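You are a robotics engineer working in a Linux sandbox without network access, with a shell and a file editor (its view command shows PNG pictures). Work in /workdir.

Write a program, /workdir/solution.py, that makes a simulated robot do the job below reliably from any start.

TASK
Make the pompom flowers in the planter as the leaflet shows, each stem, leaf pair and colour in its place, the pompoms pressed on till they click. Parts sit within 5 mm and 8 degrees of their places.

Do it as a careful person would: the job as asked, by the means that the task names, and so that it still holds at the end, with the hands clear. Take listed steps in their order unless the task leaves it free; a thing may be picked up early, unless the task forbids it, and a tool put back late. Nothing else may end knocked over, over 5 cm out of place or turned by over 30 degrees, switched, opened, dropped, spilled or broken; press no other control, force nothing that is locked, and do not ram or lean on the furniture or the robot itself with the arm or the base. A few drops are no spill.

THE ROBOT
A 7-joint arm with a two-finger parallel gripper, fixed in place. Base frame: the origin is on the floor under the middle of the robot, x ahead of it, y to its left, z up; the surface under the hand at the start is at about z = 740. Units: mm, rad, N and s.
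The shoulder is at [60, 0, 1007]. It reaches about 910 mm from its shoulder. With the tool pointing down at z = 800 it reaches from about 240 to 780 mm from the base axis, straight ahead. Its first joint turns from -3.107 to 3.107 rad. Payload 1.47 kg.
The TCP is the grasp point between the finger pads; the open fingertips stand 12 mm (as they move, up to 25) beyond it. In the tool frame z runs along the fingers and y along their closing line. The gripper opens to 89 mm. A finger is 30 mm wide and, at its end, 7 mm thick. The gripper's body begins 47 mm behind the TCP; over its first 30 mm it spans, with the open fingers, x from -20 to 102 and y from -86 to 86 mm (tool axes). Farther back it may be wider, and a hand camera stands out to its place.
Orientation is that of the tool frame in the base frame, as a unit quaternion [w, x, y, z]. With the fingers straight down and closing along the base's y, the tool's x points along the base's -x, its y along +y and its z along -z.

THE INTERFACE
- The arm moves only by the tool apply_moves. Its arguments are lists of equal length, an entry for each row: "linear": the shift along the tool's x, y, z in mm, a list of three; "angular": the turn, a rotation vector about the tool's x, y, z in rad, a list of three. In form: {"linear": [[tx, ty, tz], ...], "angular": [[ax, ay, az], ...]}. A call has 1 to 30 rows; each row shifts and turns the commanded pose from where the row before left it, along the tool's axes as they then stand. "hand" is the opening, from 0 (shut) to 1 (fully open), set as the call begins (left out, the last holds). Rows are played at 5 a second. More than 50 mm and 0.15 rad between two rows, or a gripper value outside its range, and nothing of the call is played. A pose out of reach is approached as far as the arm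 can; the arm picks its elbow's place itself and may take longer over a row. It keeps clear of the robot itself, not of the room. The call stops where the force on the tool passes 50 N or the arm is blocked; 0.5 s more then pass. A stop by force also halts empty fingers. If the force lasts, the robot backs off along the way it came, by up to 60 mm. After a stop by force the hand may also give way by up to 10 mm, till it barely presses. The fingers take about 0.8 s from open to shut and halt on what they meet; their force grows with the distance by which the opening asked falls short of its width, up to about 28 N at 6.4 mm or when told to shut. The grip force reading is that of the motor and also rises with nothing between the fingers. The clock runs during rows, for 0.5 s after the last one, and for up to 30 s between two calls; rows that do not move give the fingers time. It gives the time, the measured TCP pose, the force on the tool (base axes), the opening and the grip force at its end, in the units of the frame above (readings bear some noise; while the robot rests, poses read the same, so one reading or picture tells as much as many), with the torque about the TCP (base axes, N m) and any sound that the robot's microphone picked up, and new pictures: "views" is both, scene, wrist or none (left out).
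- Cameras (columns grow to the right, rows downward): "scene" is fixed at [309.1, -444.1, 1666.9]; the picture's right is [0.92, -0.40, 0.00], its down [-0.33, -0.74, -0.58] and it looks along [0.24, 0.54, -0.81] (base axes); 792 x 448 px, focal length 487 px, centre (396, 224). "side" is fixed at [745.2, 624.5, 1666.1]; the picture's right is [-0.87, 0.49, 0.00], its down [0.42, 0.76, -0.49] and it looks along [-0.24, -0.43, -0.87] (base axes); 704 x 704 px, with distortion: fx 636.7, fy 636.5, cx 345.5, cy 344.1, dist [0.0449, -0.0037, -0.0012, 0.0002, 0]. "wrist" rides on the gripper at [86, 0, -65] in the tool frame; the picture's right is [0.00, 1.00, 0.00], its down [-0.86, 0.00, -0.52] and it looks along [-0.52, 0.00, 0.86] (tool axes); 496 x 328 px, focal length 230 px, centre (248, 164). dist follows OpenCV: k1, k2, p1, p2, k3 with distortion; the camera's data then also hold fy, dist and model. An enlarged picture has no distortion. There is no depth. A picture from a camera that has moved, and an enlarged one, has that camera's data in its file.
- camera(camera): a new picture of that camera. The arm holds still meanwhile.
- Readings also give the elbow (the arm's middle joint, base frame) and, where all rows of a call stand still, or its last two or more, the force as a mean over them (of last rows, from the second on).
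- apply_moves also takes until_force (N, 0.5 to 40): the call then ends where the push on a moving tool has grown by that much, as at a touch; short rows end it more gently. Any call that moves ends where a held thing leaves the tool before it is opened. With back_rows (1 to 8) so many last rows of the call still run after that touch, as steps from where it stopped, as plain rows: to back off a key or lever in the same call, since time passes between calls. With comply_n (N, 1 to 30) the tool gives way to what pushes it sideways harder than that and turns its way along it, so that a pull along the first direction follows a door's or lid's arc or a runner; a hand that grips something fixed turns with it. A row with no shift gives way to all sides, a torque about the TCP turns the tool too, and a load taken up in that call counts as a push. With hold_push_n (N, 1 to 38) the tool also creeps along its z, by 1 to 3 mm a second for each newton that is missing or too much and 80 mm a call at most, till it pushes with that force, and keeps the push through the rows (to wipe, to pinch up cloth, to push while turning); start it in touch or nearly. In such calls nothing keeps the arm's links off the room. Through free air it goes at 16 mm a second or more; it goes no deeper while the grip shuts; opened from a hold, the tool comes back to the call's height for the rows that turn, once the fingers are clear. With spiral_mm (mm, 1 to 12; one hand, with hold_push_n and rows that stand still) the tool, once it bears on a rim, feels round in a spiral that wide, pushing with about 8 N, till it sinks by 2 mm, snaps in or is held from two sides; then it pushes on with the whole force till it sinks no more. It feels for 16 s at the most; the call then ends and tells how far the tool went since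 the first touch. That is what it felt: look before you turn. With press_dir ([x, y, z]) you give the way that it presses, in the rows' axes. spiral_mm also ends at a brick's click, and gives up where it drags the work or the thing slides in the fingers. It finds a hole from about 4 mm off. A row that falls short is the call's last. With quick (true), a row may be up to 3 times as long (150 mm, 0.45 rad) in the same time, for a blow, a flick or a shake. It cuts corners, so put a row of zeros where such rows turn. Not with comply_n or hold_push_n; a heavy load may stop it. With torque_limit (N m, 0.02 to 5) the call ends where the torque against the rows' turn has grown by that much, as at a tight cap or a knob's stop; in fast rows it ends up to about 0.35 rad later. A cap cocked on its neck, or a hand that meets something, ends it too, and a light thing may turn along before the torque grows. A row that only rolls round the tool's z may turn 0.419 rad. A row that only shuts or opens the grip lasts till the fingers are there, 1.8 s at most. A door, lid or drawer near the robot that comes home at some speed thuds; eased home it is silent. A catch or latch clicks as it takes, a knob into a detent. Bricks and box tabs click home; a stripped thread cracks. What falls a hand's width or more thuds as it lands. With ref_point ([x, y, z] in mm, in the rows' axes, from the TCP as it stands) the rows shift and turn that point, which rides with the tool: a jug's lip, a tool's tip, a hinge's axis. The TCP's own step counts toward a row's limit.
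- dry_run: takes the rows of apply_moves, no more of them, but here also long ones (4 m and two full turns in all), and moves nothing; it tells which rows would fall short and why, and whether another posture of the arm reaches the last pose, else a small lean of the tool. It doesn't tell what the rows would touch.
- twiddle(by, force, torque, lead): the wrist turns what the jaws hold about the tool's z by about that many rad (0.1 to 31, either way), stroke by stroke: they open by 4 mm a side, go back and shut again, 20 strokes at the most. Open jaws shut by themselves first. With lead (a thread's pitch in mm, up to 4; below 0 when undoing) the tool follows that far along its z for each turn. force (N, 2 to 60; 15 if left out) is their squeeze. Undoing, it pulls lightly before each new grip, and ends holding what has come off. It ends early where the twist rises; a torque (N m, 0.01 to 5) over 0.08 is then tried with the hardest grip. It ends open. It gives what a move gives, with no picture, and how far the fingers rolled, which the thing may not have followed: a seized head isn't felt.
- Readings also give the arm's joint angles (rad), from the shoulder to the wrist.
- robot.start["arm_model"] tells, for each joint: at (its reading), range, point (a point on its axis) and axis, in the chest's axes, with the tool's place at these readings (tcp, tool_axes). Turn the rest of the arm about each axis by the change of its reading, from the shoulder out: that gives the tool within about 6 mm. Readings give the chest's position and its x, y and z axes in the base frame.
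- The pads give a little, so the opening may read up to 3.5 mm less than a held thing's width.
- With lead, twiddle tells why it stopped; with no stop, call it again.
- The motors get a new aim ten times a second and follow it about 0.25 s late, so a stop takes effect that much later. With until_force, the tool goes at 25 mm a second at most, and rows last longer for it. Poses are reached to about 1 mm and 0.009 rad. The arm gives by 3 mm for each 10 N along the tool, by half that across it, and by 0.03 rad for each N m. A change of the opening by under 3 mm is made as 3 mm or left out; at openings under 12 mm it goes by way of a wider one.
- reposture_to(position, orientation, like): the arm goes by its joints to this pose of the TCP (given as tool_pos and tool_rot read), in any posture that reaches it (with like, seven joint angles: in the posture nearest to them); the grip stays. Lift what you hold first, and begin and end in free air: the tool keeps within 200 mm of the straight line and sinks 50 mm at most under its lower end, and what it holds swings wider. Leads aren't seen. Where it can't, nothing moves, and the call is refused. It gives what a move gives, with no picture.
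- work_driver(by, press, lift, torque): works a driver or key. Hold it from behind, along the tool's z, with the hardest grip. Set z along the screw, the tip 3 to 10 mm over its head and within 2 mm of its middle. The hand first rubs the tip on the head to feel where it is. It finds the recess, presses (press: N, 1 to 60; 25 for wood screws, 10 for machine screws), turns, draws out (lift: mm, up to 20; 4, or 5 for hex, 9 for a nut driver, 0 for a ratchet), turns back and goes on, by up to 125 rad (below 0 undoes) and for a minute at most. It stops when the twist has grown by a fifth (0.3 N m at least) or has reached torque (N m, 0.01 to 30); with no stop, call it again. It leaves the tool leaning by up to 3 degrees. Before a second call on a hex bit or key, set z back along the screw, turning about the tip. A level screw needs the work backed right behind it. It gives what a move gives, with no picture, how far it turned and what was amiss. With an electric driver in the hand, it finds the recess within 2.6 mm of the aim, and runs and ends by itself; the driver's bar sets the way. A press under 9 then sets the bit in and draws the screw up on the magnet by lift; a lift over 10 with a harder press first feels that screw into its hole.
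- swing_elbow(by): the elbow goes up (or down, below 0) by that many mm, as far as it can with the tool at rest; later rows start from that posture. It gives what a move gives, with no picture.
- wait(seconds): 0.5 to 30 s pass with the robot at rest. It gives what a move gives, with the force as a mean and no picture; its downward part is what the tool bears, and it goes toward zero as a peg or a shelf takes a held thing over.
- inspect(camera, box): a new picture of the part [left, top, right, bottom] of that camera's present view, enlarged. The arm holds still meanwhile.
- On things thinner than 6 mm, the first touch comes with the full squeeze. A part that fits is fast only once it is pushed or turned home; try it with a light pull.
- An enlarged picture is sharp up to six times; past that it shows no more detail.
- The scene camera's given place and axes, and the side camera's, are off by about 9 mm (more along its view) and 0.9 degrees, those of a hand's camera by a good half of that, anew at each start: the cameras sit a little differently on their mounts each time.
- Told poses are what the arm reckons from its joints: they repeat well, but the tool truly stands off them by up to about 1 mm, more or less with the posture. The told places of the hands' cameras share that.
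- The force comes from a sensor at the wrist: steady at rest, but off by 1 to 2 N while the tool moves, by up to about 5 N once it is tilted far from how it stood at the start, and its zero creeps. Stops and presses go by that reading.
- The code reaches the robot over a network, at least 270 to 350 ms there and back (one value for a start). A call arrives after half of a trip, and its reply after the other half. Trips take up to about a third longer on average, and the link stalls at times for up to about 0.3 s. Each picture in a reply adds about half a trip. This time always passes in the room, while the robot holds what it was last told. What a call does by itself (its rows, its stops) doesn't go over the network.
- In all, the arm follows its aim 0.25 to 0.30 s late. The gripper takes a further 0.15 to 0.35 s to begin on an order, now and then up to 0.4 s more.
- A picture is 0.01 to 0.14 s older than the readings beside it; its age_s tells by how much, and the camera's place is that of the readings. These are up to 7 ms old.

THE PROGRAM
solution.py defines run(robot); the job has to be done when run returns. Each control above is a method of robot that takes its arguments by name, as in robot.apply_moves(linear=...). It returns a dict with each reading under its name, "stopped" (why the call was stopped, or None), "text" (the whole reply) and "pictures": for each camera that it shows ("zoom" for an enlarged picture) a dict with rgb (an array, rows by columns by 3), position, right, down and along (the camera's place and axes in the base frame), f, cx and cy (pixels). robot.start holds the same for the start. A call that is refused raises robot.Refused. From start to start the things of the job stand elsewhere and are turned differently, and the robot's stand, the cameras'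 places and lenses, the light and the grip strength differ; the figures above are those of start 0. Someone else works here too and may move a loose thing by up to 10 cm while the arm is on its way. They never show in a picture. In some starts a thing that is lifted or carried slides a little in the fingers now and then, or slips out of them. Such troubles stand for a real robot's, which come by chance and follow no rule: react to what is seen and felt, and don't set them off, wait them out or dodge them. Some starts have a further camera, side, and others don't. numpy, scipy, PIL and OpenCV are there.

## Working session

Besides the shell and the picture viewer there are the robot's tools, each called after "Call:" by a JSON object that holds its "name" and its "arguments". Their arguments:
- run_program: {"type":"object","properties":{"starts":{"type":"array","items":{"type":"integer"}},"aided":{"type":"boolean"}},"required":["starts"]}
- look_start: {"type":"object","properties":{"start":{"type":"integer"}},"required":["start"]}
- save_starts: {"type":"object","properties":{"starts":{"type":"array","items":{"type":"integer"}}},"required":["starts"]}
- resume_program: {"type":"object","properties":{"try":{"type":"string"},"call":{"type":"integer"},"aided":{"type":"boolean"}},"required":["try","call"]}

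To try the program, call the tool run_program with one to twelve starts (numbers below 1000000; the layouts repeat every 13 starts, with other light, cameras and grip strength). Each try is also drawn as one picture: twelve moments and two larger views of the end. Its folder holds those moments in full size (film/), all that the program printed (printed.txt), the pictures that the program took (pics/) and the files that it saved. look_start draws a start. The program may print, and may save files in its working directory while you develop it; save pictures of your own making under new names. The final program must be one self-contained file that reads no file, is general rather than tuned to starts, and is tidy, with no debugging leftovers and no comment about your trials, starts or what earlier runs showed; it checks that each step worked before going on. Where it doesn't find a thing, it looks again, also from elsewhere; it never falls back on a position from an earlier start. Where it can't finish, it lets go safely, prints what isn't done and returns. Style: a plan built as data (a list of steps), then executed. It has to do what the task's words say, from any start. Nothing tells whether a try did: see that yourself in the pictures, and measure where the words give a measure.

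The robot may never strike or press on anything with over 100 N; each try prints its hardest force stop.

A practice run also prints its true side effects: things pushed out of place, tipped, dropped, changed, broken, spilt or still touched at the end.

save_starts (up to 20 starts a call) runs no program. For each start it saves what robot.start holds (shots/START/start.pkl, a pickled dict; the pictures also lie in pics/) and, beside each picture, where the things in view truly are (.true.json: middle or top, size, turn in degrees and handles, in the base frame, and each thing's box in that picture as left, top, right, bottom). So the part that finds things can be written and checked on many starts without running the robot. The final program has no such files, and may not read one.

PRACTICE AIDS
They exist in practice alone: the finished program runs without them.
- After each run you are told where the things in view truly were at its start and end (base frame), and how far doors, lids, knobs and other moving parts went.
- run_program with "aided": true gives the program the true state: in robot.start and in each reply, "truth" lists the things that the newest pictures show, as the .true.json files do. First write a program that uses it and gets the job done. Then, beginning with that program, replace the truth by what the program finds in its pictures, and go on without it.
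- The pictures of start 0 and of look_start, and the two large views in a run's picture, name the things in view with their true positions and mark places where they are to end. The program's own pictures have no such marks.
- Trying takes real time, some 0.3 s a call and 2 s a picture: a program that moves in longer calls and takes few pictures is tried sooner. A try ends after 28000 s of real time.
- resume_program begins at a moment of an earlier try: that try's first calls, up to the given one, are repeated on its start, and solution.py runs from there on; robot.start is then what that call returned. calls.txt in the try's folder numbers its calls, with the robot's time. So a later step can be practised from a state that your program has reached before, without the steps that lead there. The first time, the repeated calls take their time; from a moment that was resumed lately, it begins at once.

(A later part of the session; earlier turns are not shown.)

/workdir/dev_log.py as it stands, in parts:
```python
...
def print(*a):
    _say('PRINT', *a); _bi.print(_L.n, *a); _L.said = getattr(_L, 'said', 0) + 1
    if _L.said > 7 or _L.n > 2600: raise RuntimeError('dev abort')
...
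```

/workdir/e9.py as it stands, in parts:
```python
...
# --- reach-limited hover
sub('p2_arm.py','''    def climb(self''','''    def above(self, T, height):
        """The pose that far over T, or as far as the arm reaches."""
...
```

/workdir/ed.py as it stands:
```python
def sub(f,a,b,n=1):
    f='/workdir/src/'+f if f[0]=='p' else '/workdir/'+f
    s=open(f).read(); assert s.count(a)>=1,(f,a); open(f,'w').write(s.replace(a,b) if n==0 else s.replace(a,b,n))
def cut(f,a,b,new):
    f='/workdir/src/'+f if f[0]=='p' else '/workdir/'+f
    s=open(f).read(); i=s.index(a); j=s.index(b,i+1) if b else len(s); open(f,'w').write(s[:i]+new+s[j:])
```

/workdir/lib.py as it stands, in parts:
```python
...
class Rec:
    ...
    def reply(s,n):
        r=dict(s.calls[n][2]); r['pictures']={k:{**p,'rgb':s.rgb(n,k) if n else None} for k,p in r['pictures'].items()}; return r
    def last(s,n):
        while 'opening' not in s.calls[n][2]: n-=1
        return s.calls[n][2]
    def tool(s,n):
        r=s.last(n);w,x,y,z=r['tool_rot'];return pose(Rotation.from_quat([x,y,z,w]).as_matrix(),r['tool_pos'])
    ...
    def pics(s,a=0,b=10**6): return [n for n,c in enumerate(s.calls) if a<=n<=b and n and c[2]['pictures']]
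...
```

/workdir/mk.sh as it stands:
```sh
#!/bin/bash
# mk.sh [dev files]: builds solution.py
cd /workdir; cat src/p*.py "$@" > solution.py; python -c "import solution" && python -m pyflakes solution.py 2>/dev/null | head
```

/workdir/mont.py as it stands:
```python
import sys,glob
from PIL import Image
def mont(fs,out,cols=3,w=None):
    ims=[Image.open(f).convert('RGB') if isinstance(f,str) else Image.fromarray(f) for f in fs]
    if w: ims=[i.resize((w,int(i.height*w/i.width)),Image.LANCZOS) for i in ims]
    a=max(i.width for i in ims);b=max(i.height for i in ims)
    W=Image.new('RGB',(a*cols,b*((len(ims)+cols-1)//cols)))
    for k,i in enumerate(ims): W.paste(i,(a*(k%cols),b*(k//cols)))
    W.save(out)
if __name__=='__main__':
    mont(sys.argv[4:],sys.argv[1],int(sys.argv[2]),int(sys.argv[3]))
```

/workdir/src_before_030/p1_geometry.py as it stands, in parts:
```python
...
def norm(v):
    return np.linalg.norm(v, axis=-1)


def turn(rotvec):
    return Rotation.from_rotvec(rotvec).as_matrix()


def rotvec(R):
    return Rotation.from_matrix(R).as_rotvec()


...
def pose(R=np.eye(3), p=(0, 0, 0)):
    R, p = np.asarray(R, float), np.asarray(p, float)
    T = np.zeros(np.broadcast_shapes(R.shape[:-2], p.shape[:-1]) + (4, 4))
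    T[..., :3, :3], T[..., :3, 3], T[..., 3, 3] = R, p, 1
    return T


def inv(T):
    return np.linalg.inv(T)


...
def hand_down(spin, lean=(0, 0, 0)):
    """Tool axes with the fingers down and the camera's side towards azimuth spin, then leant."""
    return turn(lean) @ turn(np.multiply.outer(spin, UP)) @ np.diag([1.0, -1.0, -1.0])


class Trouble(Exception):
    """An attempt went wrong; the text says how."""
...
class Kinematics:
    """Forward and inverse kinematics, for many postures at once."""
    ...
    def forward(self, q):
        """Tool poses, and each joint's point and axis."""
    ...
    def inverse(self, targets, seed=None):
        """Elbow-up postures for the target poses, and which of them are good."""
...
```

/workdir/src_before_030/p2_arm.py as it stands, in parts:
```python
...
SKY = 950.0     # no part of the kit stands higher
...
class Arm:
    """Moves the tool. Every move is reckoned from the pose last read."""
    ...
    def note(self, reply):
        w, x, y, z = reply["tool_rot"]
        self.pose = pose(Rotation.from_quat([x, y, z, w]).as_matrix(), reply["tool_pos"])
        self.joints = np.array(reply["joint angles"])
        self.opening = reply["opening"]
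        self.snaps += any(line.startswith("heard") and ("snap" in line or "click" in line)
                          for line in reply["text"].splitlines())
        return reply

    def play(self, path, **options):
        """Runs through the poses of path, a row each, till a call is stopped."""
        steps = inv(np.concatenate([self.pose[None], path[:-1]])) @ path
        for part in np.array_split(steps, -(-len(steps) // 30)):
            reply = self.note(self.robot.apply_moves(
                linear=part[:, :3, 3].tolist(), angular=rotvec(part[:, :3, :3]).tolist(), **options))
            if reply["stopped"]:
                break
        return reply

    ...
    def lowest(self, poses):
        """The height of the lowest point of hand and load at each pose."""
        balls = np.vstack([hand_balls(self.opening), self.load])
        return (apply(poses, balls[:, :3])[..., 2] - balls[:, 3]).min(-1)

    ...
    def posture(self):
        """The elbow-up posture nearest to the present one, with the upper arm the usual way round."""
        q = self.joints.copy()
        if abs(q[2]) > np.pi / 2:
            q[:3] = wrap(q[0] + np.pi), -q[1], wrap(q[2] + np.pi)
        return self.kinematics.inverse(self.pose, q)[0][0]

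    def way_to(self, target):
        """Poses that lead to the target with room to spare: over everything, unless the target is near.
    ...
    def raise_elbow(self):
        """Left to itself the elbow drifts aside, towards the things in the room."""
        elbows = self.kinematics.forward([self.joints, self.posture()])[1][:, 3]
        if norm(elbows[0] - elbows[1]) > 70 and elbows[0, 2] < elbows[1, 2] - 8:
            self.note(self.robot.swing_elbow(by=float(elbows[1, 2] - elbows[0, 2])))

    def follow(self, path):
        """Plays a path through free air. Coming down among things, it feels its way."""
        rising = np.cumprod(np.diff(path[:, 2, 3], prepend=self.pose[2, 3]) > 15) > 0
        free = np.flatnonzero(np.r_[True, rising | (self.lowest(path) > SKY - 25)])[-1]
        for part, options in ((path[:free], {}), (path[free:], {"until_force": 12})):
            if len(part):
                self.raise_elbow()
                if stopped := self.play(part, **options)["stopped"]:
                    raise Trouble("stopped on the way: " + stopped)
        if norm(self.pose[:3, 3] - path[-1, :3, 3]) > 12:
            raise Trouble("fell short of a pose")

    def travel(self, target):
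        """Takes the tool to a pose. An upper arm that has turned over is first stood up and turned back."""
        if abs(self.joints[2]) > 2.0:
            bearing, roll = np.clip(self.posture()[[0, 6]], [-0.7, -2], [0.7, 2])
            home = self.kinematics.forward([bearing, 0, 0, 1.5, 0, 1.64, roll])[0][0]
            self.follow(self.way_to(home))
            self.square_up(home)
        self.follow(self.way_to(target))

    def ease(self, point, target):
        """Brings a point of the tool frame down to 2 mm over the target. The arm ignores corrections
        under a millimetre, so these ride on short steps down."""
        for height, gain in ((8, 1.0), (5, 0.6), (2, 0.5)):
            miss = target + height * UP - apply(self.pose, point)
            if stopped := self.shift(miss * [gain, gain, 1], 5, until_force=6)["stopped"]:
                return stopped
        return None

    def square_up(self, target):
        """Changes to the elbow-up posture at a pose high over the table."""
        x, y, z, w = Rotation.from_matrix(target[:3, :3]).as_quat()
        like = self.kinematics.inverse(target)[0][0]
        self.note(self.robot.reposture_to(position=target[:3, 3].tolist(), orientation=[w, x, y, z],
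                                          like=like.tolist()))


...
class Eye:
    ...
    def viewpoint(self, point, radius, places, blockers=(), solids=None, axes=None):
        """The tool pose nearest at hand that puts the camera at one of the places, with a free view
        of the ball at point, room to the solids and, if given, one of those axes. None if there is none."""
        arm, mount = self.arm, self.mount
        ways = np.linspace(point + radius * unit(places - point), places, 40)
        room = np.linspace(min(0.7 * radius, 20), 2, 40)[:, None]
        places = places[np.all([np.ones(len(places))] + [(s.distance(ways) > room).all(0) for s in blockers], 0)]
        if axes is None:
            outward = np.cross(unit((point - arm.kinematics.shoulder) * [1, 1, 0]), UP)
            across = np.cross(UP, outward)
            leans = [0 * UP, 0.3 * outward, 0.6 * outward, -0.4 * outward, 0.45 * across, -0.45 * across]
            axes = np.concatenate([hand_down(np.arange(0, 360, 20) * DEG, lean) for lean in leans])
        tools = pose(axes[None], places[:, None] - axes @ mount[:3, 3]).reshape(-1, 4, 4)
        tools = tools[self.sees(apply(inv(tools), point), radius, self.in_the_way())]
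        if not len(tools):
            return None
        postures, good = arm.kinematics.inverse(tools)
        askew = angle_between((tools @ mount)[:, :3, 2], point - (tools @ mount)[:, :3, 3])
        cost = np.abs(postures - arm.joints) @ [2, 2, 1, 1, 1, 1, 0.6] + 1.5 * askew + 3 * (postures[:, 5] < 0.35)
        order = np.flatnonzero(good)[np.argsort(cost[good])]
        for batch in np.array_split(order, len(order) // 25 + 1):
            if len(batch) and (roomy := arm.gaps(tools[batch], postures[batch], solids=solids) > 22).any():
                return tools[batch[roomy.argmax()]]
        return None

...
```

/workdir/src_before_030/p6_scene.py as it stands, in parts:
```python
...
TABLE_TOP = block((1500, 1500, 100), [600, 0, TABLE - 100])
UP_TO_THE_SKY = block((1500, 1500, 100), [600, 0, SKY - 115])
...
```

```bash
cd /workdir && grep -c reposture runs/030_*/calls.txt | tr '\n' ' '; echo; grep -h "fell short" runs/0[12]*/log.txt | grep PRINT | cut -c1-100; grep -l "fell short" runs/0*/printed.txt | tr '\n' ' '; cat > t73.py <<'E'
exec(open('lib.py').read())
rows=[];flips=[]
for run in sorted(glob.glob('runs/029_*')+glob.glob('runs/027_*')):
    R=Rec(run);K=Kinematics(R.calls[0][2]);prev=None
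    ns=R.pics();T=np.array([R.tool(n) for n in ns]);q,good=K.inverse(T);P=K.forward(q)[1]
    Q=np.array([R.last(n)['joint angles'] for n in ns])
    for n,t,a,p,b in zip(ns,T,q,P,Q): rows.append((norm((p[5]-K.shoulder)[:2]),a[1],t[2,3],abs(b[2]),norm(K.forward(b)[1][0,3]-p[3])))
A=np.array(rows);print(len(A));print('home',K.forward([0,0,0,1.5,0,1.64,0])[0][0,:3,3],K.forward([0,0,0,1.1,0,2.04,0])[0][0,:3,3]);print(R.calls[0][2]['arm_model']['range'])
for lo,hi in ((0,100),(100,150),(150,200),(200,250),(250,300),(300,350),(350,400),(400,900)):
    m=(A[:,0]>=lo)&(A[:,0]<hi)
    if m.any(): print(lo,hi,m.sum(),'q2',np.percentile(A[m,1],[5,50,95]),'z',np.percentile(A[m,2],[5,50,95]),'flipped %.2f'%(A[m,3]>2).mean(),'elbow off',np.percentile(A[m,4],[50,95,100]))
E
python t73.py 2>&1 | tail -14 | cut -c1-200
```

```text
runs/030_start200/calls.txt:4 runs/030_start201/calls.txt:1 runs/030_start202/calls.txt:1 runs/030_start203/calls.txt:1 runs/030_start204/calls.txt:1 runs/030_start205/calls.txt:1 runs/030_start206/calls.txt:3 runs/030_start207/calls.txt:1 runs/030_start208/calls.txt:1 runs/030_start209/calls.txt:1 runs/030_start210/calls.txt:13 runs/030_start211/calls.txt:1 
runs/030_start202/printed.txt runs/030_start210/printed.txt 6887
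home [ 525.09   -0.14 1154.9 ] [ 459.01   -0.14 1277.82]
[[-3.05433, 3.05433], [-2.02458, 2.05949], [-3.05433, 3.05433], [-0.05236, 3.15905], [-3.05433, 3.05433], [-1.65806, 3.10669], [-3.05433, 3.05433]]
0 100 27 q2 [-1.04 -0.86 -0.79] z [1236.39 1257.4  1271.94] flipped 0.00 elbow off [ 85.35 236.75 254.35]
100 150 19 q2 [-0.78 -0.71 -0.65] z [1228.78 1237.3  1262.53] flipped 0.00 elbow off [ 64.36 174.6  235.03]
150 200 40 q2 [-0.82 -0.63 -0.55] z [1012.47 1236.65 1265.72] flipped 0.00 elbow off [ 32.78 115.97 138.83]
200 250 103 q2 [-0.61 -0.46 -0.04] z [ 800.03 1121.3  1262.51] flipped 0.05 elbow off [ 27.94 116.79 302.96]
250 300 267 q2 [-0.48 -0.35 -0.07] z [ 816.13 1085.2  1242.69] flipped 0.02 elbow off [ 17.62 106.75 258.67]
300 350 738 q2 [-0.3 -0.2  0.1] z [ 803.06 1028.25 1227.61] flipped 0.03 elbow off [ 11.2   53.2  234.33]
350 400 1130 q2 [-0.13 -0.06  0.21] z [ 816.4  1057.2  1223.97] flipped 0.02 elbow off [  5.06  38.43 185.15]
400 900 4563 q2 [0.03 0.34 0.85] z [ 815.21 1010.5  1124.57] flipped 0.01 elbow off [ 15.13  61.97 125.2 ]
```

```bash
cd /workdir && cat src/p7_planning.py
```

```text
# ---------------------------------------------------------------- choosing grips

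@dataclass
class Grip:
    hold: np.ndarray    # the part's pose in the tool frame
    width: float
    cost: float
    firm: bool = True   # good enough to mount the part with
    opening: float = 0.0    # with which the fingers come and go


def pinches(contact, closing, width, angles, spots, firm=True):
    """Grips that close along an axis through a point of a part. The fingers come from the part's z
    (or y, if that is the axis), turned about the axis by an angle. spots: where on the pads the
    point may lie (how far behind their tips and beside their middle), with a cost for each."""
    straight = unit(closing[2] * closing - UP) if abs(closing[2]) < 0.9 else Y
    grips = []
    for angle, (depth, aside, cost) in product(angles, spots):
        z = turn(angle * DEG * closing) @ straight
        R = np.array([np.cross(closing, z), closing, z]).T
        for offset in {aside, -aside}:
            tool = pose(R, contact - R @ [offset, 0, fingertip(width) - depth])
            grips.append(Grip(inv(tool), width, cost, firm))
    return grips


@cache
def grips_of(kind):
    """What lies flat on the table is taken with the pads' corners, so that the hand can lean."""
    all_round, grips = range(-180, 180, 15), []
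    if kind in STEMS:
        for closing, down in product(heading(np.arange(0, 360, 20) * DEG), (24, 37, 50)):
            if kind.length - down > kind.shoulder + 19:
                contact, high = (kind.length - down) * UP, (50 - down) / 50
                grips += pinches(contact, closing, 8.0, (-60, -45, -30, -20, -10, 0, 10, 20, 30, 45, 60),
                                 [(17, 0, high), (9, 0, high + 0.8)])
                grips += pinches(contact, closing, 8.0, (-60, -45, -30, 30, 45, 60), [(6, 10, 1.5), (3, 12, 2)])
        for closing, height in product(heading(np.arange(0, 360, 20) * DEG), np.linspace(5, kind.length - 18, 7)):
            width = 9.8 if height < kind.shoulder + 12 else 8.0
            grips += pinches(height * UP, closing, width, (-90, 90), [(3, 0, 1)], firm=False)
            grips += pinches(height * UP, closing, width, (-120, -60, 60, 120), [(3, 12, 1.5)], firm=False)
    elif kind is LEAF:
        for side in (1, -1):
            grips += pinches(7 * UP, side * Y, 16.8, all_round,
                             [(depth, aside, (5 - depth) / 4 + 0.5 * (aside == 0))
                              for depth, aside in product((5, 3, 1), (0, 7))])
            grips += pinches(19.6 * UP, side * X, 67.3, all_round,
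                             [(12, 0, 1), (7, 0, 1.4), (7, 7, 1.6), (5, 10, 2), (3, 12, 3)], firm=False)
            for slant, width in ((45, 19.8), (90, 14.0), (135, 19.8)):
                grips += pinches(7 * UP, turn(slant * DEG * X) @ Y * side, width, all_round,
                                 [(6, 0, 1), (3, 0, 1.8)], firm=False)
    else:
        for closing in heading(np.arange(0, 360, 15) * DEG):
            grips += pinches(kind.middle, closing, 40.5, all_round, [(d, 0, (17 - d) / 12) for d in (17, 13, 9, 6)])
    return grips


def awkwardness(tools):
    """A cost for leaning the hand; infinite where it leans too far."""
    lean = np.arctan2(tools[..., 2, 0], -tools[..., 2, 2])
    roll = np.abs(tools[..., 2, 1])
    fine = (lean > -47 * DEG) & (lean < 66 * DEG) & (roll < 0.35)
    return np.where(fine, (lean / np.where(lean > 0, 0.8, 0.6)) ** 2 + (roll / 0.15) ** 2, np.inf)


def restlessness(kind, R):
    """A cost for laying a part on the table with these axes: low if it will stand upright, higher
    if it will lie so that it can be stood up next."""
    tilt = np.arccos(np.clip(R[..., 2, 2], -1, 1))
    if kind in STEMS:
        return 4 * np.abs(tilt - np.pi / 2)
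    if kind is LEAF:
        on_its_side = (np.abs(R[..., 2, 0]) < 0.25) & (tilt < 105 * DEG)
        return np.where(tilt < 32 * DEG, (tilt / 0.25) ** 2, np.where(on_its_side, 9, 4 + 6 * np.maximum(tilt, 1.5)))
    return np.where(tilt < 20 * DEG, (tilt / 0.25) ** 2, 3 + 6 * np.maximum(tilt, 1.4))


class Planner:
    """Finds grips that let the hand both take a part and bring it to where it is wanted."""

    def __init__(self, arm, scene):
        self.arm, self.scene = arm, scene

    def crowding(self, tools, width, opening, rise, without=None):
        """A cost for coming straight down by rise to each of the tool poses and working the fingers
        there; infinite where the arm doesn't reach or something is in the way."""
        arm, costs = self.arm, np.full(len(tools), np.inf)
        standing = self.scene.standing(without)
        balls = np.vstack([finger_balls(width), finger_balls((width + opening) / 2), hand_balls(opening)])
        ground = clearance(tools, balls, self.scene.supports(), 2)
        index = np.flatnonzero(ground > 0.2)
        gaps = 3 + 2.5 * ground[index]
        for height in np.linspace(0, rise, 4):
            if len(index):
                gaps = np.minimum(gaps, clearance(shifted(tools[index], height * UP), balls, standing, 8))
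                index, gaps = index[gaps > 1.5], gaps[gaps > 1.5]
        if len(index):
            postures, good = arm.kinematics.inverse(tools[index])
            good &= arm.kinematics.inverse(shifted(tools[index], rise * UP), postures)[1]
            good &= arm.forearm_gaps(postures, standing + [TABLE_TOP]) > 10
            costs[index[good]] = (3 * (1 - gaps / 8) ** 2 + 0.05 * postures[:, 6] ** 2)[good]
        return costs

    def picks(self, part, rise):
        """The grips with which the hand can take the part where it lies, with what that costs."""
        grips, found = grips_of(part.kind), []
        for width in {grip.width for grip in grips}:
            group = [grip for grip in grips if grip.width == width]
            holds = inv(np.array([grip.hold for grip in group]))
            costs = awkwardness(part.pose @ holds) + [grip.cost for grip in group]
            index = np.flatnonzero(np.isfinite(costs))
            if len(index):
                index = index[clearance(holds[index], body_balls(width), part.kind.solids, 3) > 1]
            if not len(index):
                continue
            spares = np.array([17.0, 9.0])
            options = [self.crowding(part.pose @ holds[index], width, width + spare, rise, part) for spare in spares]
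            options[1] += 1
            for i, spare, cost in zip(index, spares[np.argmin(options, axis=0)], np.min(options, axis=0)):
                if np.isfinite(cost):
                    found.append(replace(group[i], cost=costs[i] + cost, opening=width + spare))
        return found

    def best_place(self, grip, tools, costs, rise):
        """Of the tool poses for letting go, the cheapest that the hand can take, and its cost."""
        costs = costs + awkwardness(tools)
        order, best = np.argsort(costs)[:np.isfinite(costs).sum()], (np.inf, None)
        for batch in np.array_split(order, len(order) // 60 + 1):
            if not len(batch) or costs[batch[0]] + 0.3 >= best[0]:
                break
            totals = costs[batch] + self.crowding(tools[batch], grip.width, grip.width + 14, rise)
            best = min(best, (totals.min(), tools[batch[totals.argmin()]]), key=lambda b: b[0])
        return best

    def choose(self, picks, places, rise):
        """The pick that, with the best of the places it allows, costs least. None if there is none."""
        bounds = []
        for grip in picks:
            tools, costs = places(grip)
            bounds.append(grip.cost + (costs + awkwardness(tools)).min())
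        best = (np.inf, None)
        for tries, i in enumerate(np.argsort(bounds)):
            if bounds[i] + 0.5 >= best[0] or tries > (25 if best[1] else 120):
                break
            cost = picks[i].cost + self.best_place(picks[i], *places(picks[i]), rise)[0]
            best = min(best, (cost, picks[i]), key=lambda b: b[0])
        return best[1]

    def table_places(self, kind, near):
        """A function that gives, for a grip, tool poses that lay the part on free table, and their costs."""
        spots = np.array(self.scene.free_spots(near)).reshape(-1, 3)
        if not len(spots):
            raise Trouble("no free place on the table")
        leant = hand_down(0, np.outer(np.arange(-45, 61, 7.5) * -DEG, Y))
        spins = pose(turn(np.outer(np.arange(0, 360, 30) * DEG, UP)), spots[:, None]).reshape(-1, 4, 4)
        spot_nos = np.repeat(np.arange(len(spots)), 12 * len(leant))
        # What is left lying is next taken by a hand that leans over from beyond its top.
        tcp = [0.2 * kind.length + 18, 0, 34]
        next_grips = [spins @ pose(hand_down(np.pi, lean * DEG * Y), tcp) for lean in (45, 60)]
        next_costs = sum(np.minimum(self.crowding(tools, 8, 25, RISE), 3) for tools in next_grips).reshape(-1, 12)
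        unhandy = [part for part in self.scene.unhandy if part.kind is kind]

        def places(grip):
            axes = leant @ grip.hold[:3, :3]
            origins = -axes @ kind.middle * [1, 1, 0] - (axes[:, 2] @ kind.points.T).min(1)[:, None] * UP
            tools = pose(axes, origins) @ inv(grip.hold)
            balls = hand_balls(grip.width)
            lift = np.maximum(0, 1.5 - (apply(tools, balls[:, :3])[..., 2] - balls[:, 3]).min(1))
            costs = restlessness(kind, axes) + np.where(lift < 12, lift / 2, np.inf)
            tools = (spins[:, None] @ shifted(tools, lift[:, None] * UP)).reshape(-1, 4, 4)
            centres, tops = apply(tools @ grip.hold, kind.middle), (tools @ grip.hold)[:, :3, 2]
            later = next_costs[spot_nos, np.round(azimuth(tops) / (30 * DEG)).astype(int)]
            later = later * np.minimum(1, 1.5 * angle_between(tops, UP))
            again = sum((norm(centres - part.centre) < 50) & (tops @ part.pose[:3, 2] > 0.9) for part in unhandy)
            return tools, np.tile(costs, len(spins)) + 0.25 * spot_nos + later + 3 * again

        return places

    def ways_out(self, part):
        """The shifts that would bring a hemmed-in part more room, the best first."""
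        standing, found = self.scene.standing(without=part), []
        for way, length in product(heading(np.arange(0, 360, 30) * DEG), (30, 60)):
            poses = pose(part.pose[:3, :3], part.pose[:3, 3] + np.outer(np.r_[np.linspace(0, length, 7), 160], way))
            gaps = clearance(shifted(poses[:-1], 2 * UP), part.kind.balls, standing + self.scene.supports(), 2)
            ends = apply(poses[-2:], part.kind.balls[:, :3])
            room = np.min([solid.distance(ends) for solid in standing], axis=0).clip(0, 100).mean(1)
            if gaps.min() > gaps[0] - 1.5:
                found.append((room[0] + 0.3 * room[1], length * way))
        return [shift for _, shift in sorted(found, key=lambda option: -option[0])]

    def drag(self, part):
        """A tool pose with the shut fingertips just behind a part, or else on it, and the shift
        with which they draw it into the open."""
        leant = hand_down(0, np.outer(np.arange(-45, 61, 15) * -DEG, Y))
        axes = (turn(np.outer(np.arange(0, 360, 15) * DEG, UP))[:, None] @ leant).reshape(-1, 3, 3)
        corners = fingertip(0) * axes[:, :, 2] - 14 * np.sign(axes[:, 2:, 0].round(3)) * axes[:, :, 0]
        balls = carried(part.pose, part.kind.balls[2::5] if part.kind in STEMS else part.kind.balls[:1])
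        tops = balls[:, :3] + balls[:, 3:] * UP
        for shift, behind in product(self.ways_out(part)[:8], (10, 0)):
            spots = tops - behind * (unit(shift) + 0.7 * UP)
            tools = pose(axes, spots[:, None] - corners).reshape(-1, 4, 4)
            costs = awkwardness(tools) + np.repeat(norm(tops - part.centre) / 40, len(axes))
            for moved in np.linspace(0 * shift, shift, 6):
                index = np.flatnonzero(np.isfinite(costs))
                costs[index] += self.crowding(shifted(tools[index], moved), 0, 0, RISE, part)
            if np.isfinite(costs).any():
                return tools[costs.argmin()], shift
        raise Trouble(f"the {part.kind.name} can't be taken where it lies")
```

```bash
cd /workdir && python - <<'E'
exec(open('ed.py').read())
cut('p2_arm.py','    def follow(self, path):','    def ease(self',
'''    def follow(self, path):
        """Plays a path through free air. Coming down among things, it feels its way. False if it falls short."""
        rising = np.cumprod(np.diff(path[:, 2, 3], prepend=self.pose[2, 3]) > 15) > 0
        free = np.flatnonzero(np.r_[True, rising | (self.lowest(path) > SKY - 25)])[-1]
        for part, options in ((path[:free], {}), (path[free:], {"until_force": 12})):
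            if len(part):
                self.raise_elbow()
                if stopped := self.play(part, **options)["stopped"]:
                    raise Trouble("stopped on the way: " + stopped)
                if norm(self.pose[:3, 3] - part[-1, :3, 3]) > (12 if options else 60):
                    return False
        return norm(self.pose[:3, 3] - path[-1, :3, 3]) < 12

    def stand_up(self):
        """Brings the upper arm upright and the usual way round. Where rows don't lead there, the joints do."""
        bearing, roll = np.clip(self.posture()[[0, 6]], [-0.7, -2], [0.7, 2])
        home = self.kinematics.forward([bearing, 0, 0, 1.5, 0, 1.64, roll])[0][0]
        if not self.follow(self.way_to(home)) and self.lowest(self.pose) < SKY:
            raise Trouble("the arm doesn't get clear of the table")
        self.square_up(home)

    def travel(self, target):
        """Takes the tool to a pose. An arm that has turned over, or falls short, is stood up first."""
        if abs(self.joints[2]) > 2.0 or not self.follow(self.way_to(target)):
            self.stand_up()
            if not self.follow(self.way_to(target)):
                raise Trouble("fell short of a pose")

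''')
sub('p2_arm.py','''        order = np.flatnonzero(good)[np.argsort(cost[good])]
''','''        cost += 15 * np.maximum(0, -0.3 - postures[:, 1])   # with the wrist over the shoulder, the elbow strays
        order = np.flatnonzero(good)[np.argsort(cost[good])]
''')
E
cat > dev_probe.py <<'E'


def run(robot):
    np.set_printoptions(precision=2, suppress=True, linewidth=200)
    arm = Arm(robot, lambda: [TABLE_TOP, UP_TO_THE_SKY])
    note = arm.note
    def noted(r):
        print(r['t'], r['tool_pos'], r['joint angles'], r['stopped'], [l[:150] for l in r['text'].splitlines() if 'short' in l]); return note(r)
    arm.note = noted
    arm.travel(pose(hand_down(-np.pi / 2), [520, 196, SKY + 110]))
    print('arrived')
E
./mk.sh dev_probe.py; awk 'length>120' src/*.py
```

```text
(no output)
```

Call:
{"name": "resume_program", "arguments": {"try": "030_start210", "call": 591, "aided": false}}

```text
start 210: the program ran to its end; ended at 1384 s after 3 calls; force stops 0; side effects: none; picture: runs/032_start210/film.png
truly, at the start (base frame, mm): wooden planter middle [511.0, 6.0, 765.0], turned 128.0 degrees; medium stem middle [567.0, 252.0, 807.0], turned -90.0 degrees; leaf pair middle [555.0, 385.0, 756.0], turned -142.0 degrees; long stem middle [735.0, 252.0, 823.0], turned -90.0 degrees; leaf pair middle [739.0, 413.0, 756.0], turned 168.0 degrees; short stem middle [679.0, 252.0, 790.0], turned -90.0 degrees; long stem middle [511.0, 252.0, 823.0], turned -90.0 degrees; leaf pair middle [636.0, 351.0, 756.0], turned -126.0 degrees; medium stem middle [623.0, 252.0, 807.0], turned -90.0 degrees; leaf pair middle [466.0, 425.0, 750.0], turned 146.0 degrees; pompom head middle [623.0, -245.0, 766.0], turned 110.0 degrees; pompom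 head middle [657.0, -350.0, 767.0], turned 68.0 degrees; pompom head middle [723.0, -207.0, 766.0], turned 170.0 degrees; pompom head middle [531.0, -198.0, 766.0], turned -178.0 degrees; pompom head middle [521.0, -294.0, 766.0], turned -112.0 degrees; stem board middle [623.0, 312.0, 754.0], turned -90.0 degrees
truly, at the end (base frame, mm): wooden planter middle [511.0, 6.0, 765.0], turned 127.0 degrees; medium stem middle [436.0, 104.0, 827.0], turned -105.0 degrees; leaf pair middle [474.0, 55.0, 848.0], turned 93.0 degrees; long stem middle [549.0, -44.0, 843.0], turned -104.0 degrees; leaf pair middle [549.0, -44.0, 848.0], turned -88.0 degrees; short stem middle [511.0, 6.0, 810.0], turned -118.0 degrees; long stem middle [473.0, 55.0, 843.0], turned -109.0 degrees; leaf pair middle [436.0, 104.0, 834.0], turned 162.0 degrees; medium stem middle [587.0, -93.0, 827.0], turned -109.0 degrees; leaf pair middle [586.0, -93.0, 834.0], turned -17.0 degrees; pompom head middle [623.0, -245.0, 766.0], turned 110.0 degrees; pompom head middle [657.0, -350.0, 767.0], turned 68.0 degrees; pompom head middle [511.0, 6.0, 862.0], turned -172.0 degrees; pompom head middle [531.0, -198.0, 766.0], turned -178.0 degrees; pompom head middle [521.0, -294.0, 766.0], turned -112.0 degrees; stem board middle [622.0, 312.0, 754.0], turned -90.0 degrees
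1375.6 [259.0, 172.0, 1318.4] [1.799, 1.311, -3.061, 1.792, 1.059, 2.236, -0.583] None ["out of reach, approached as far as the arm can: row 1 (row 1: the arm would meet the robot's body; short by 36.0 mm and 0.052 rad)"]
1380.0 [416.2, -299.8, 1155.2] [-0.407, 0.007, -0.295, 1.491, 0.003, 1.648, -0.616] None []
1384.3 [517.5, 196.3, 1056.8] [0.197, 0.066, 0.22, 1.705, -0.023, 1.374, 1.988] None []
arrived
```

```bash
cd /workdir && cat > t74.py <<'E'
exec(open('lib.py').read())
rows=[]
for run in sorted(glob.glob('runs/029_*')+glob.glob('runs/027_*')+glob.glob('runs/026_*')):
    R=Rec(run)
    for n,(name,kw,r) in enumerate(R.calls):
        if name!='apply_moves' or r['stopped'] or 'hold_push_n' in kw or len(kw['linear'])<3: continue
        T=R.tool(n-1)
        for l,a in zip(kw['linear'],kw['angular']): T=T@pose(turn(a),l)
        E=inv(T)@R.tool(n);e=norm(E[:3,3]);a=norm(rotvec(E[:3,:3]));short='out of reach' in r['text']
        rows.append((e,a,norm(kw['linear'][-1]),'until_force' in kw,short))
        if short or e>8 or a>0.03: print(run[5:],n,len(kw['linear']),'%.1f %.3f'%(e,a),'last %.0f'%norm(kw['linear'][-1]),[l[:140] for l in r['text'].splitlines() if 'out of reach' in l], R.calls[n+1][0], len(R.calls[n+1][1].get('linear',[])))
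A=np.array(rows);np.set_printoptions(precision=3)
for m in (A[:,2]>10,A[:,2]<=10): print(m.sum(),np.percentile(A[m,0],[50,99,99.9,100]),np.percentile(A[m,1],[50,99,99.9,100]))
E
python t74.py 2>&1 | tail -50 | cut -c1-230
```

```text
026_start131 1289 22 19.8 0.008 last 5 ['out of reach, approached as far as the arm can: row 19 (row 19: the arm is stretched; short by 5.0 mm and 0.0 rad)'] apply_moves 1
026_start134 1666 15 9.4 0.008 last 1 [] apply_moves 13
026_start134 1667 13 8.8 0.010 last 5 [] inspect 0
026_start134 1783 17 9.3 0.009 last 1 [] apply_moves 12
026_start134 1784 12 8.5 0.009 last 5 [] inspect 0
027_start140 717 16 9.4 0.010 last 1 [] apply_moves 12
027_start140 718 12 9.2 0.008 last 5 [] inspect 0
027_start141 1282 16 9.3 0.010 last 1 [] apply_moves 12
027_start141 1283 12 9.9 0.010 last 5 [] inspect 0
027_start141 1376 16 9.2 0.010 last 1 [] apply_moves 12
027_start141 1377 12 9.9 0.009 last 5 [] inspect 0
027_start143 818 22 9.3 0.000 last 5 [] apply_moves 4
027_start143 819 4 43.4 0.000 last 23 ['out of reach, approached as far as the arm can: row 3 (row 3: the arm is stretched; short by 21.0 mm and 0.0 rad)'] apply_moves 1
027_start143 1355 16 8.5 0.010 last 1 [] apply_moves 12
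027_start143 1356 12 8.6 0.010 last 5 [] inspect 0
029_start156 254 3 70.8 0.002 last 24 ['out of reach, approached as far as the arm can: row 1 (row 1: the arm is stretched; short by 25.0 mm and 0.0 rad)'] apply_moves 1
029_start157 511 17 8.6 0.010 last 1 [] apply_moves 13
029_start159 648 23 19.8 0.000 last 5 ['out of reach, approached as far as the arm can: row 20 (row 20: the arm is stretched; short by 5.0 mm and 0.0 rad)'] apply_moves 28
029_start159 1443 16 9.0 0.008 last 1 [] apply_moves 12
029_start160 548 16 8.9 0.010 last 1 [] apply_moves 13
029_start160 643 15 8.7 0.008 last 1 [] apply_moves 12
029_start160 644 12 8.1 0.008 last 5 [] inspect 0
029_start168 733 16 8.4 0.000 last 1 [] apply_moves 12
029_start168 734 12 8.6 0.010 last 5 [] inspect 0
1448 [ 0.905  2.598 25.804 70.82 ] [0.005 0.01  0.011 0.015]
13708 [ 0.799  2.772  8.764 19.811] [0.004 0.01  0.013 0.023]
```

```bash
cd /workdir && python - <<'E'
exec(open('ed.py').read())
sub('p2_arm.py','''                if norm(self.pose[:3, 3] - part[-1, :3, 3]) > (12 if options else 60):
                    return False
''','''                if self.fell_short:
                    break
''')
sub('p2_arm.py','''        self.opening = reply["opening"]
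''','''        self.opening = reply["opening"]
        self.fell_short = "out of reach" in reply["text"]
''')
sub('p2_arm.py','till a call is stopped."""','till a call is stopped or falls short."""')
sub('p2_arm.py','''            if reply["stopped"]:
                break''','''            if reply["stopped"] or self.fell_short:
                break''')
E
sed -n 10,60p src/p2_arm.py; sed -n 138,180p src/p2_arm.py; grep -n "fell short" -B3 -A3 runs/030_start202/printed.txt; ./mk.sh dev_log.py
```

```text
class Arm:
    """Moves the tool. Every move is reckoned from the pose last read."""

    def __init__(self, robot, obstacles):
        self.robot, self.obstacles = robot, obstacles
        self.kinematics = Kinematics(robot.start)
        self.load = NO_LOAD
        self.snaps = 0
        self.note(robot.start)

    def note(self, reply):
        w, x, y, z = reply["tool_rot"]
        self.pose = pose(Rotation.from_quat([x, y, z, w]).as_matrix(), reply["tool_pos"])
        self.joints = np.array(reply["joint angles"])
        self.opening = reply["opening"]
        self.fell_short = "out of reach" in reply["text"]
        self.snaps += any(line.startswith("heard") and ("snap" in line or "click" in line)
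                          for line in reply["text"].splitlines())
        return reply

    def play(self, path, **options):
        """Runs through the poses of path, a row each, till a call is stopped or falls short."""
        steps = inv(np.concatenate([self.pose[None], path[:-1]])) @ path
        for part in np.array_split(steps, -(-len(steps) // 30)):
            reply = self.note(self.robot.apply_moves(
                linear=part[:, :3, 3].tolist(), angular=rotvec(part[:, :3, :3]).tolist(), **options))
            if reply["stopped"] or self.fell_short:
                break
        return reply

    def line(self, target, step=30.0, **options):
        gap = inv(self.pose) @ target
        rows = np.ceil(max(norm(gap[:3, 3]) / step, norm(rotvec(gap[:3, :3])) / 0.13, 1))
        return self.play(between(self.pose, target, int(rows)), **options)

    def shift(self, by, step=30.0, **options):
        return self.line(shifted(self.pose, by), step, **options)

    def jaws(self, opening):
        """Drives the fingers to an opening and gives the one they come to."""
        self.note(self.robot.apply_moves(hand=float(np.clip(opening / FULL_OPEN, 0, 1)), **STILL))
        for _ in range(4):
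            before = self.opening
            self.note(self.robot.apply_moves(**STILL))
            if abs(self.opening - before) < 0.3:
                break
        return self.opening

    def gaps(self, poses, postures, opening=None, solids=None, enough=60.0):
        return np.concatenate([best[1], [target] * 2])

    def raise_elbow(self):
        """Left to itself the elbow drifts aside, towards the things in the room."""
        elbows = self.kinematics.forward([self.joints, self.posture()])[1][:, 3]
        if norm(elbows[0] - elbows[1]) > 70 and elbows[0, 2] < elbows[1, 2] - 8:
            self.note(self.robot.swing_elbow(by=float(elbows[1, 2] - elbows[0, 2])))

    def follow(self, path):
        """Plays a path through free air. Coming down among things, it feels its way. False if it falls short."""
        rising = np.cumprod(np.diff(path[:, 2, 3], prepend=self.pose[2, 3]) > 15) > 0
        free = np.flatnonzero(np.r_[True, rising | (self.lowest(path) > SKY - 25)])[-1]
        for part, options in ((path[:free], {}), (path[free:], {"until_force": 12})):
            if len(part):
                self.raise_elbow()
                if stopped := self.play(part, **options)["stopped"]:
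                    raise Trouble("stopped on the way: " + stopped)
                if self.fell_short:
                    break
        return norm(self.pose[:3, 3] - path[-1, :3, 3]) < 12

    def stand_up(self):
        """Brings the upper arm upright and the usual way round. Where rows don't lead there, the joints do."""
        bearing, roll = np.clip(self.posture()[[0, 6]], [-0.7, -2], [0.7, 2])
        home = self.kinematics.forward([bearing, 0, 0, 1.5, 0, 1.64, roll])[0][0]
        if not self.follow(self.way_to(home)) and self.lowest(self.pose) < SKY:
            raise Trouble("the arm doesn't get clear of the table")
        self.square_up(home)

    def travel(self, target):
        """Takes the tool to a pose. An arm that has turned over, or falls short, is stood up first."""
        if abs(self.joints[2]) > 2.0 or not self.follow(self.way_to(target)):
            self.stand_up()
            if not self.follow(self.way_to(target)):
                raise Trouble("fell short of a pose")

    def ease(self, point, target):
        """Brings a point of the tool frame down to 2 mm over the target. The arm ignores corrections
        under a millimetre, so these ride on short steps down."""
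        for height, gain in ((8, 1.0), (5, 0.6), (2, 0.5)):
            miss = target + height * UP - apply(self.pose, point)
            if stopped := self.shift(miss * [gain, gain, 1], 5, until_force=6)["stopped"]:
                return stopped
1-short stem at hole 3: stopped on the way: stopped in row 9: the held thing left the tool; the commanded pose is now the measured one
2-yellow pompom at hole 1: stopped on the way: stopped in row 4: the held thing left the tool; the commanded pose is now the measured one
3:yellow pompom at hole 1: fell short of a pose
4-All five flowers are built.
```

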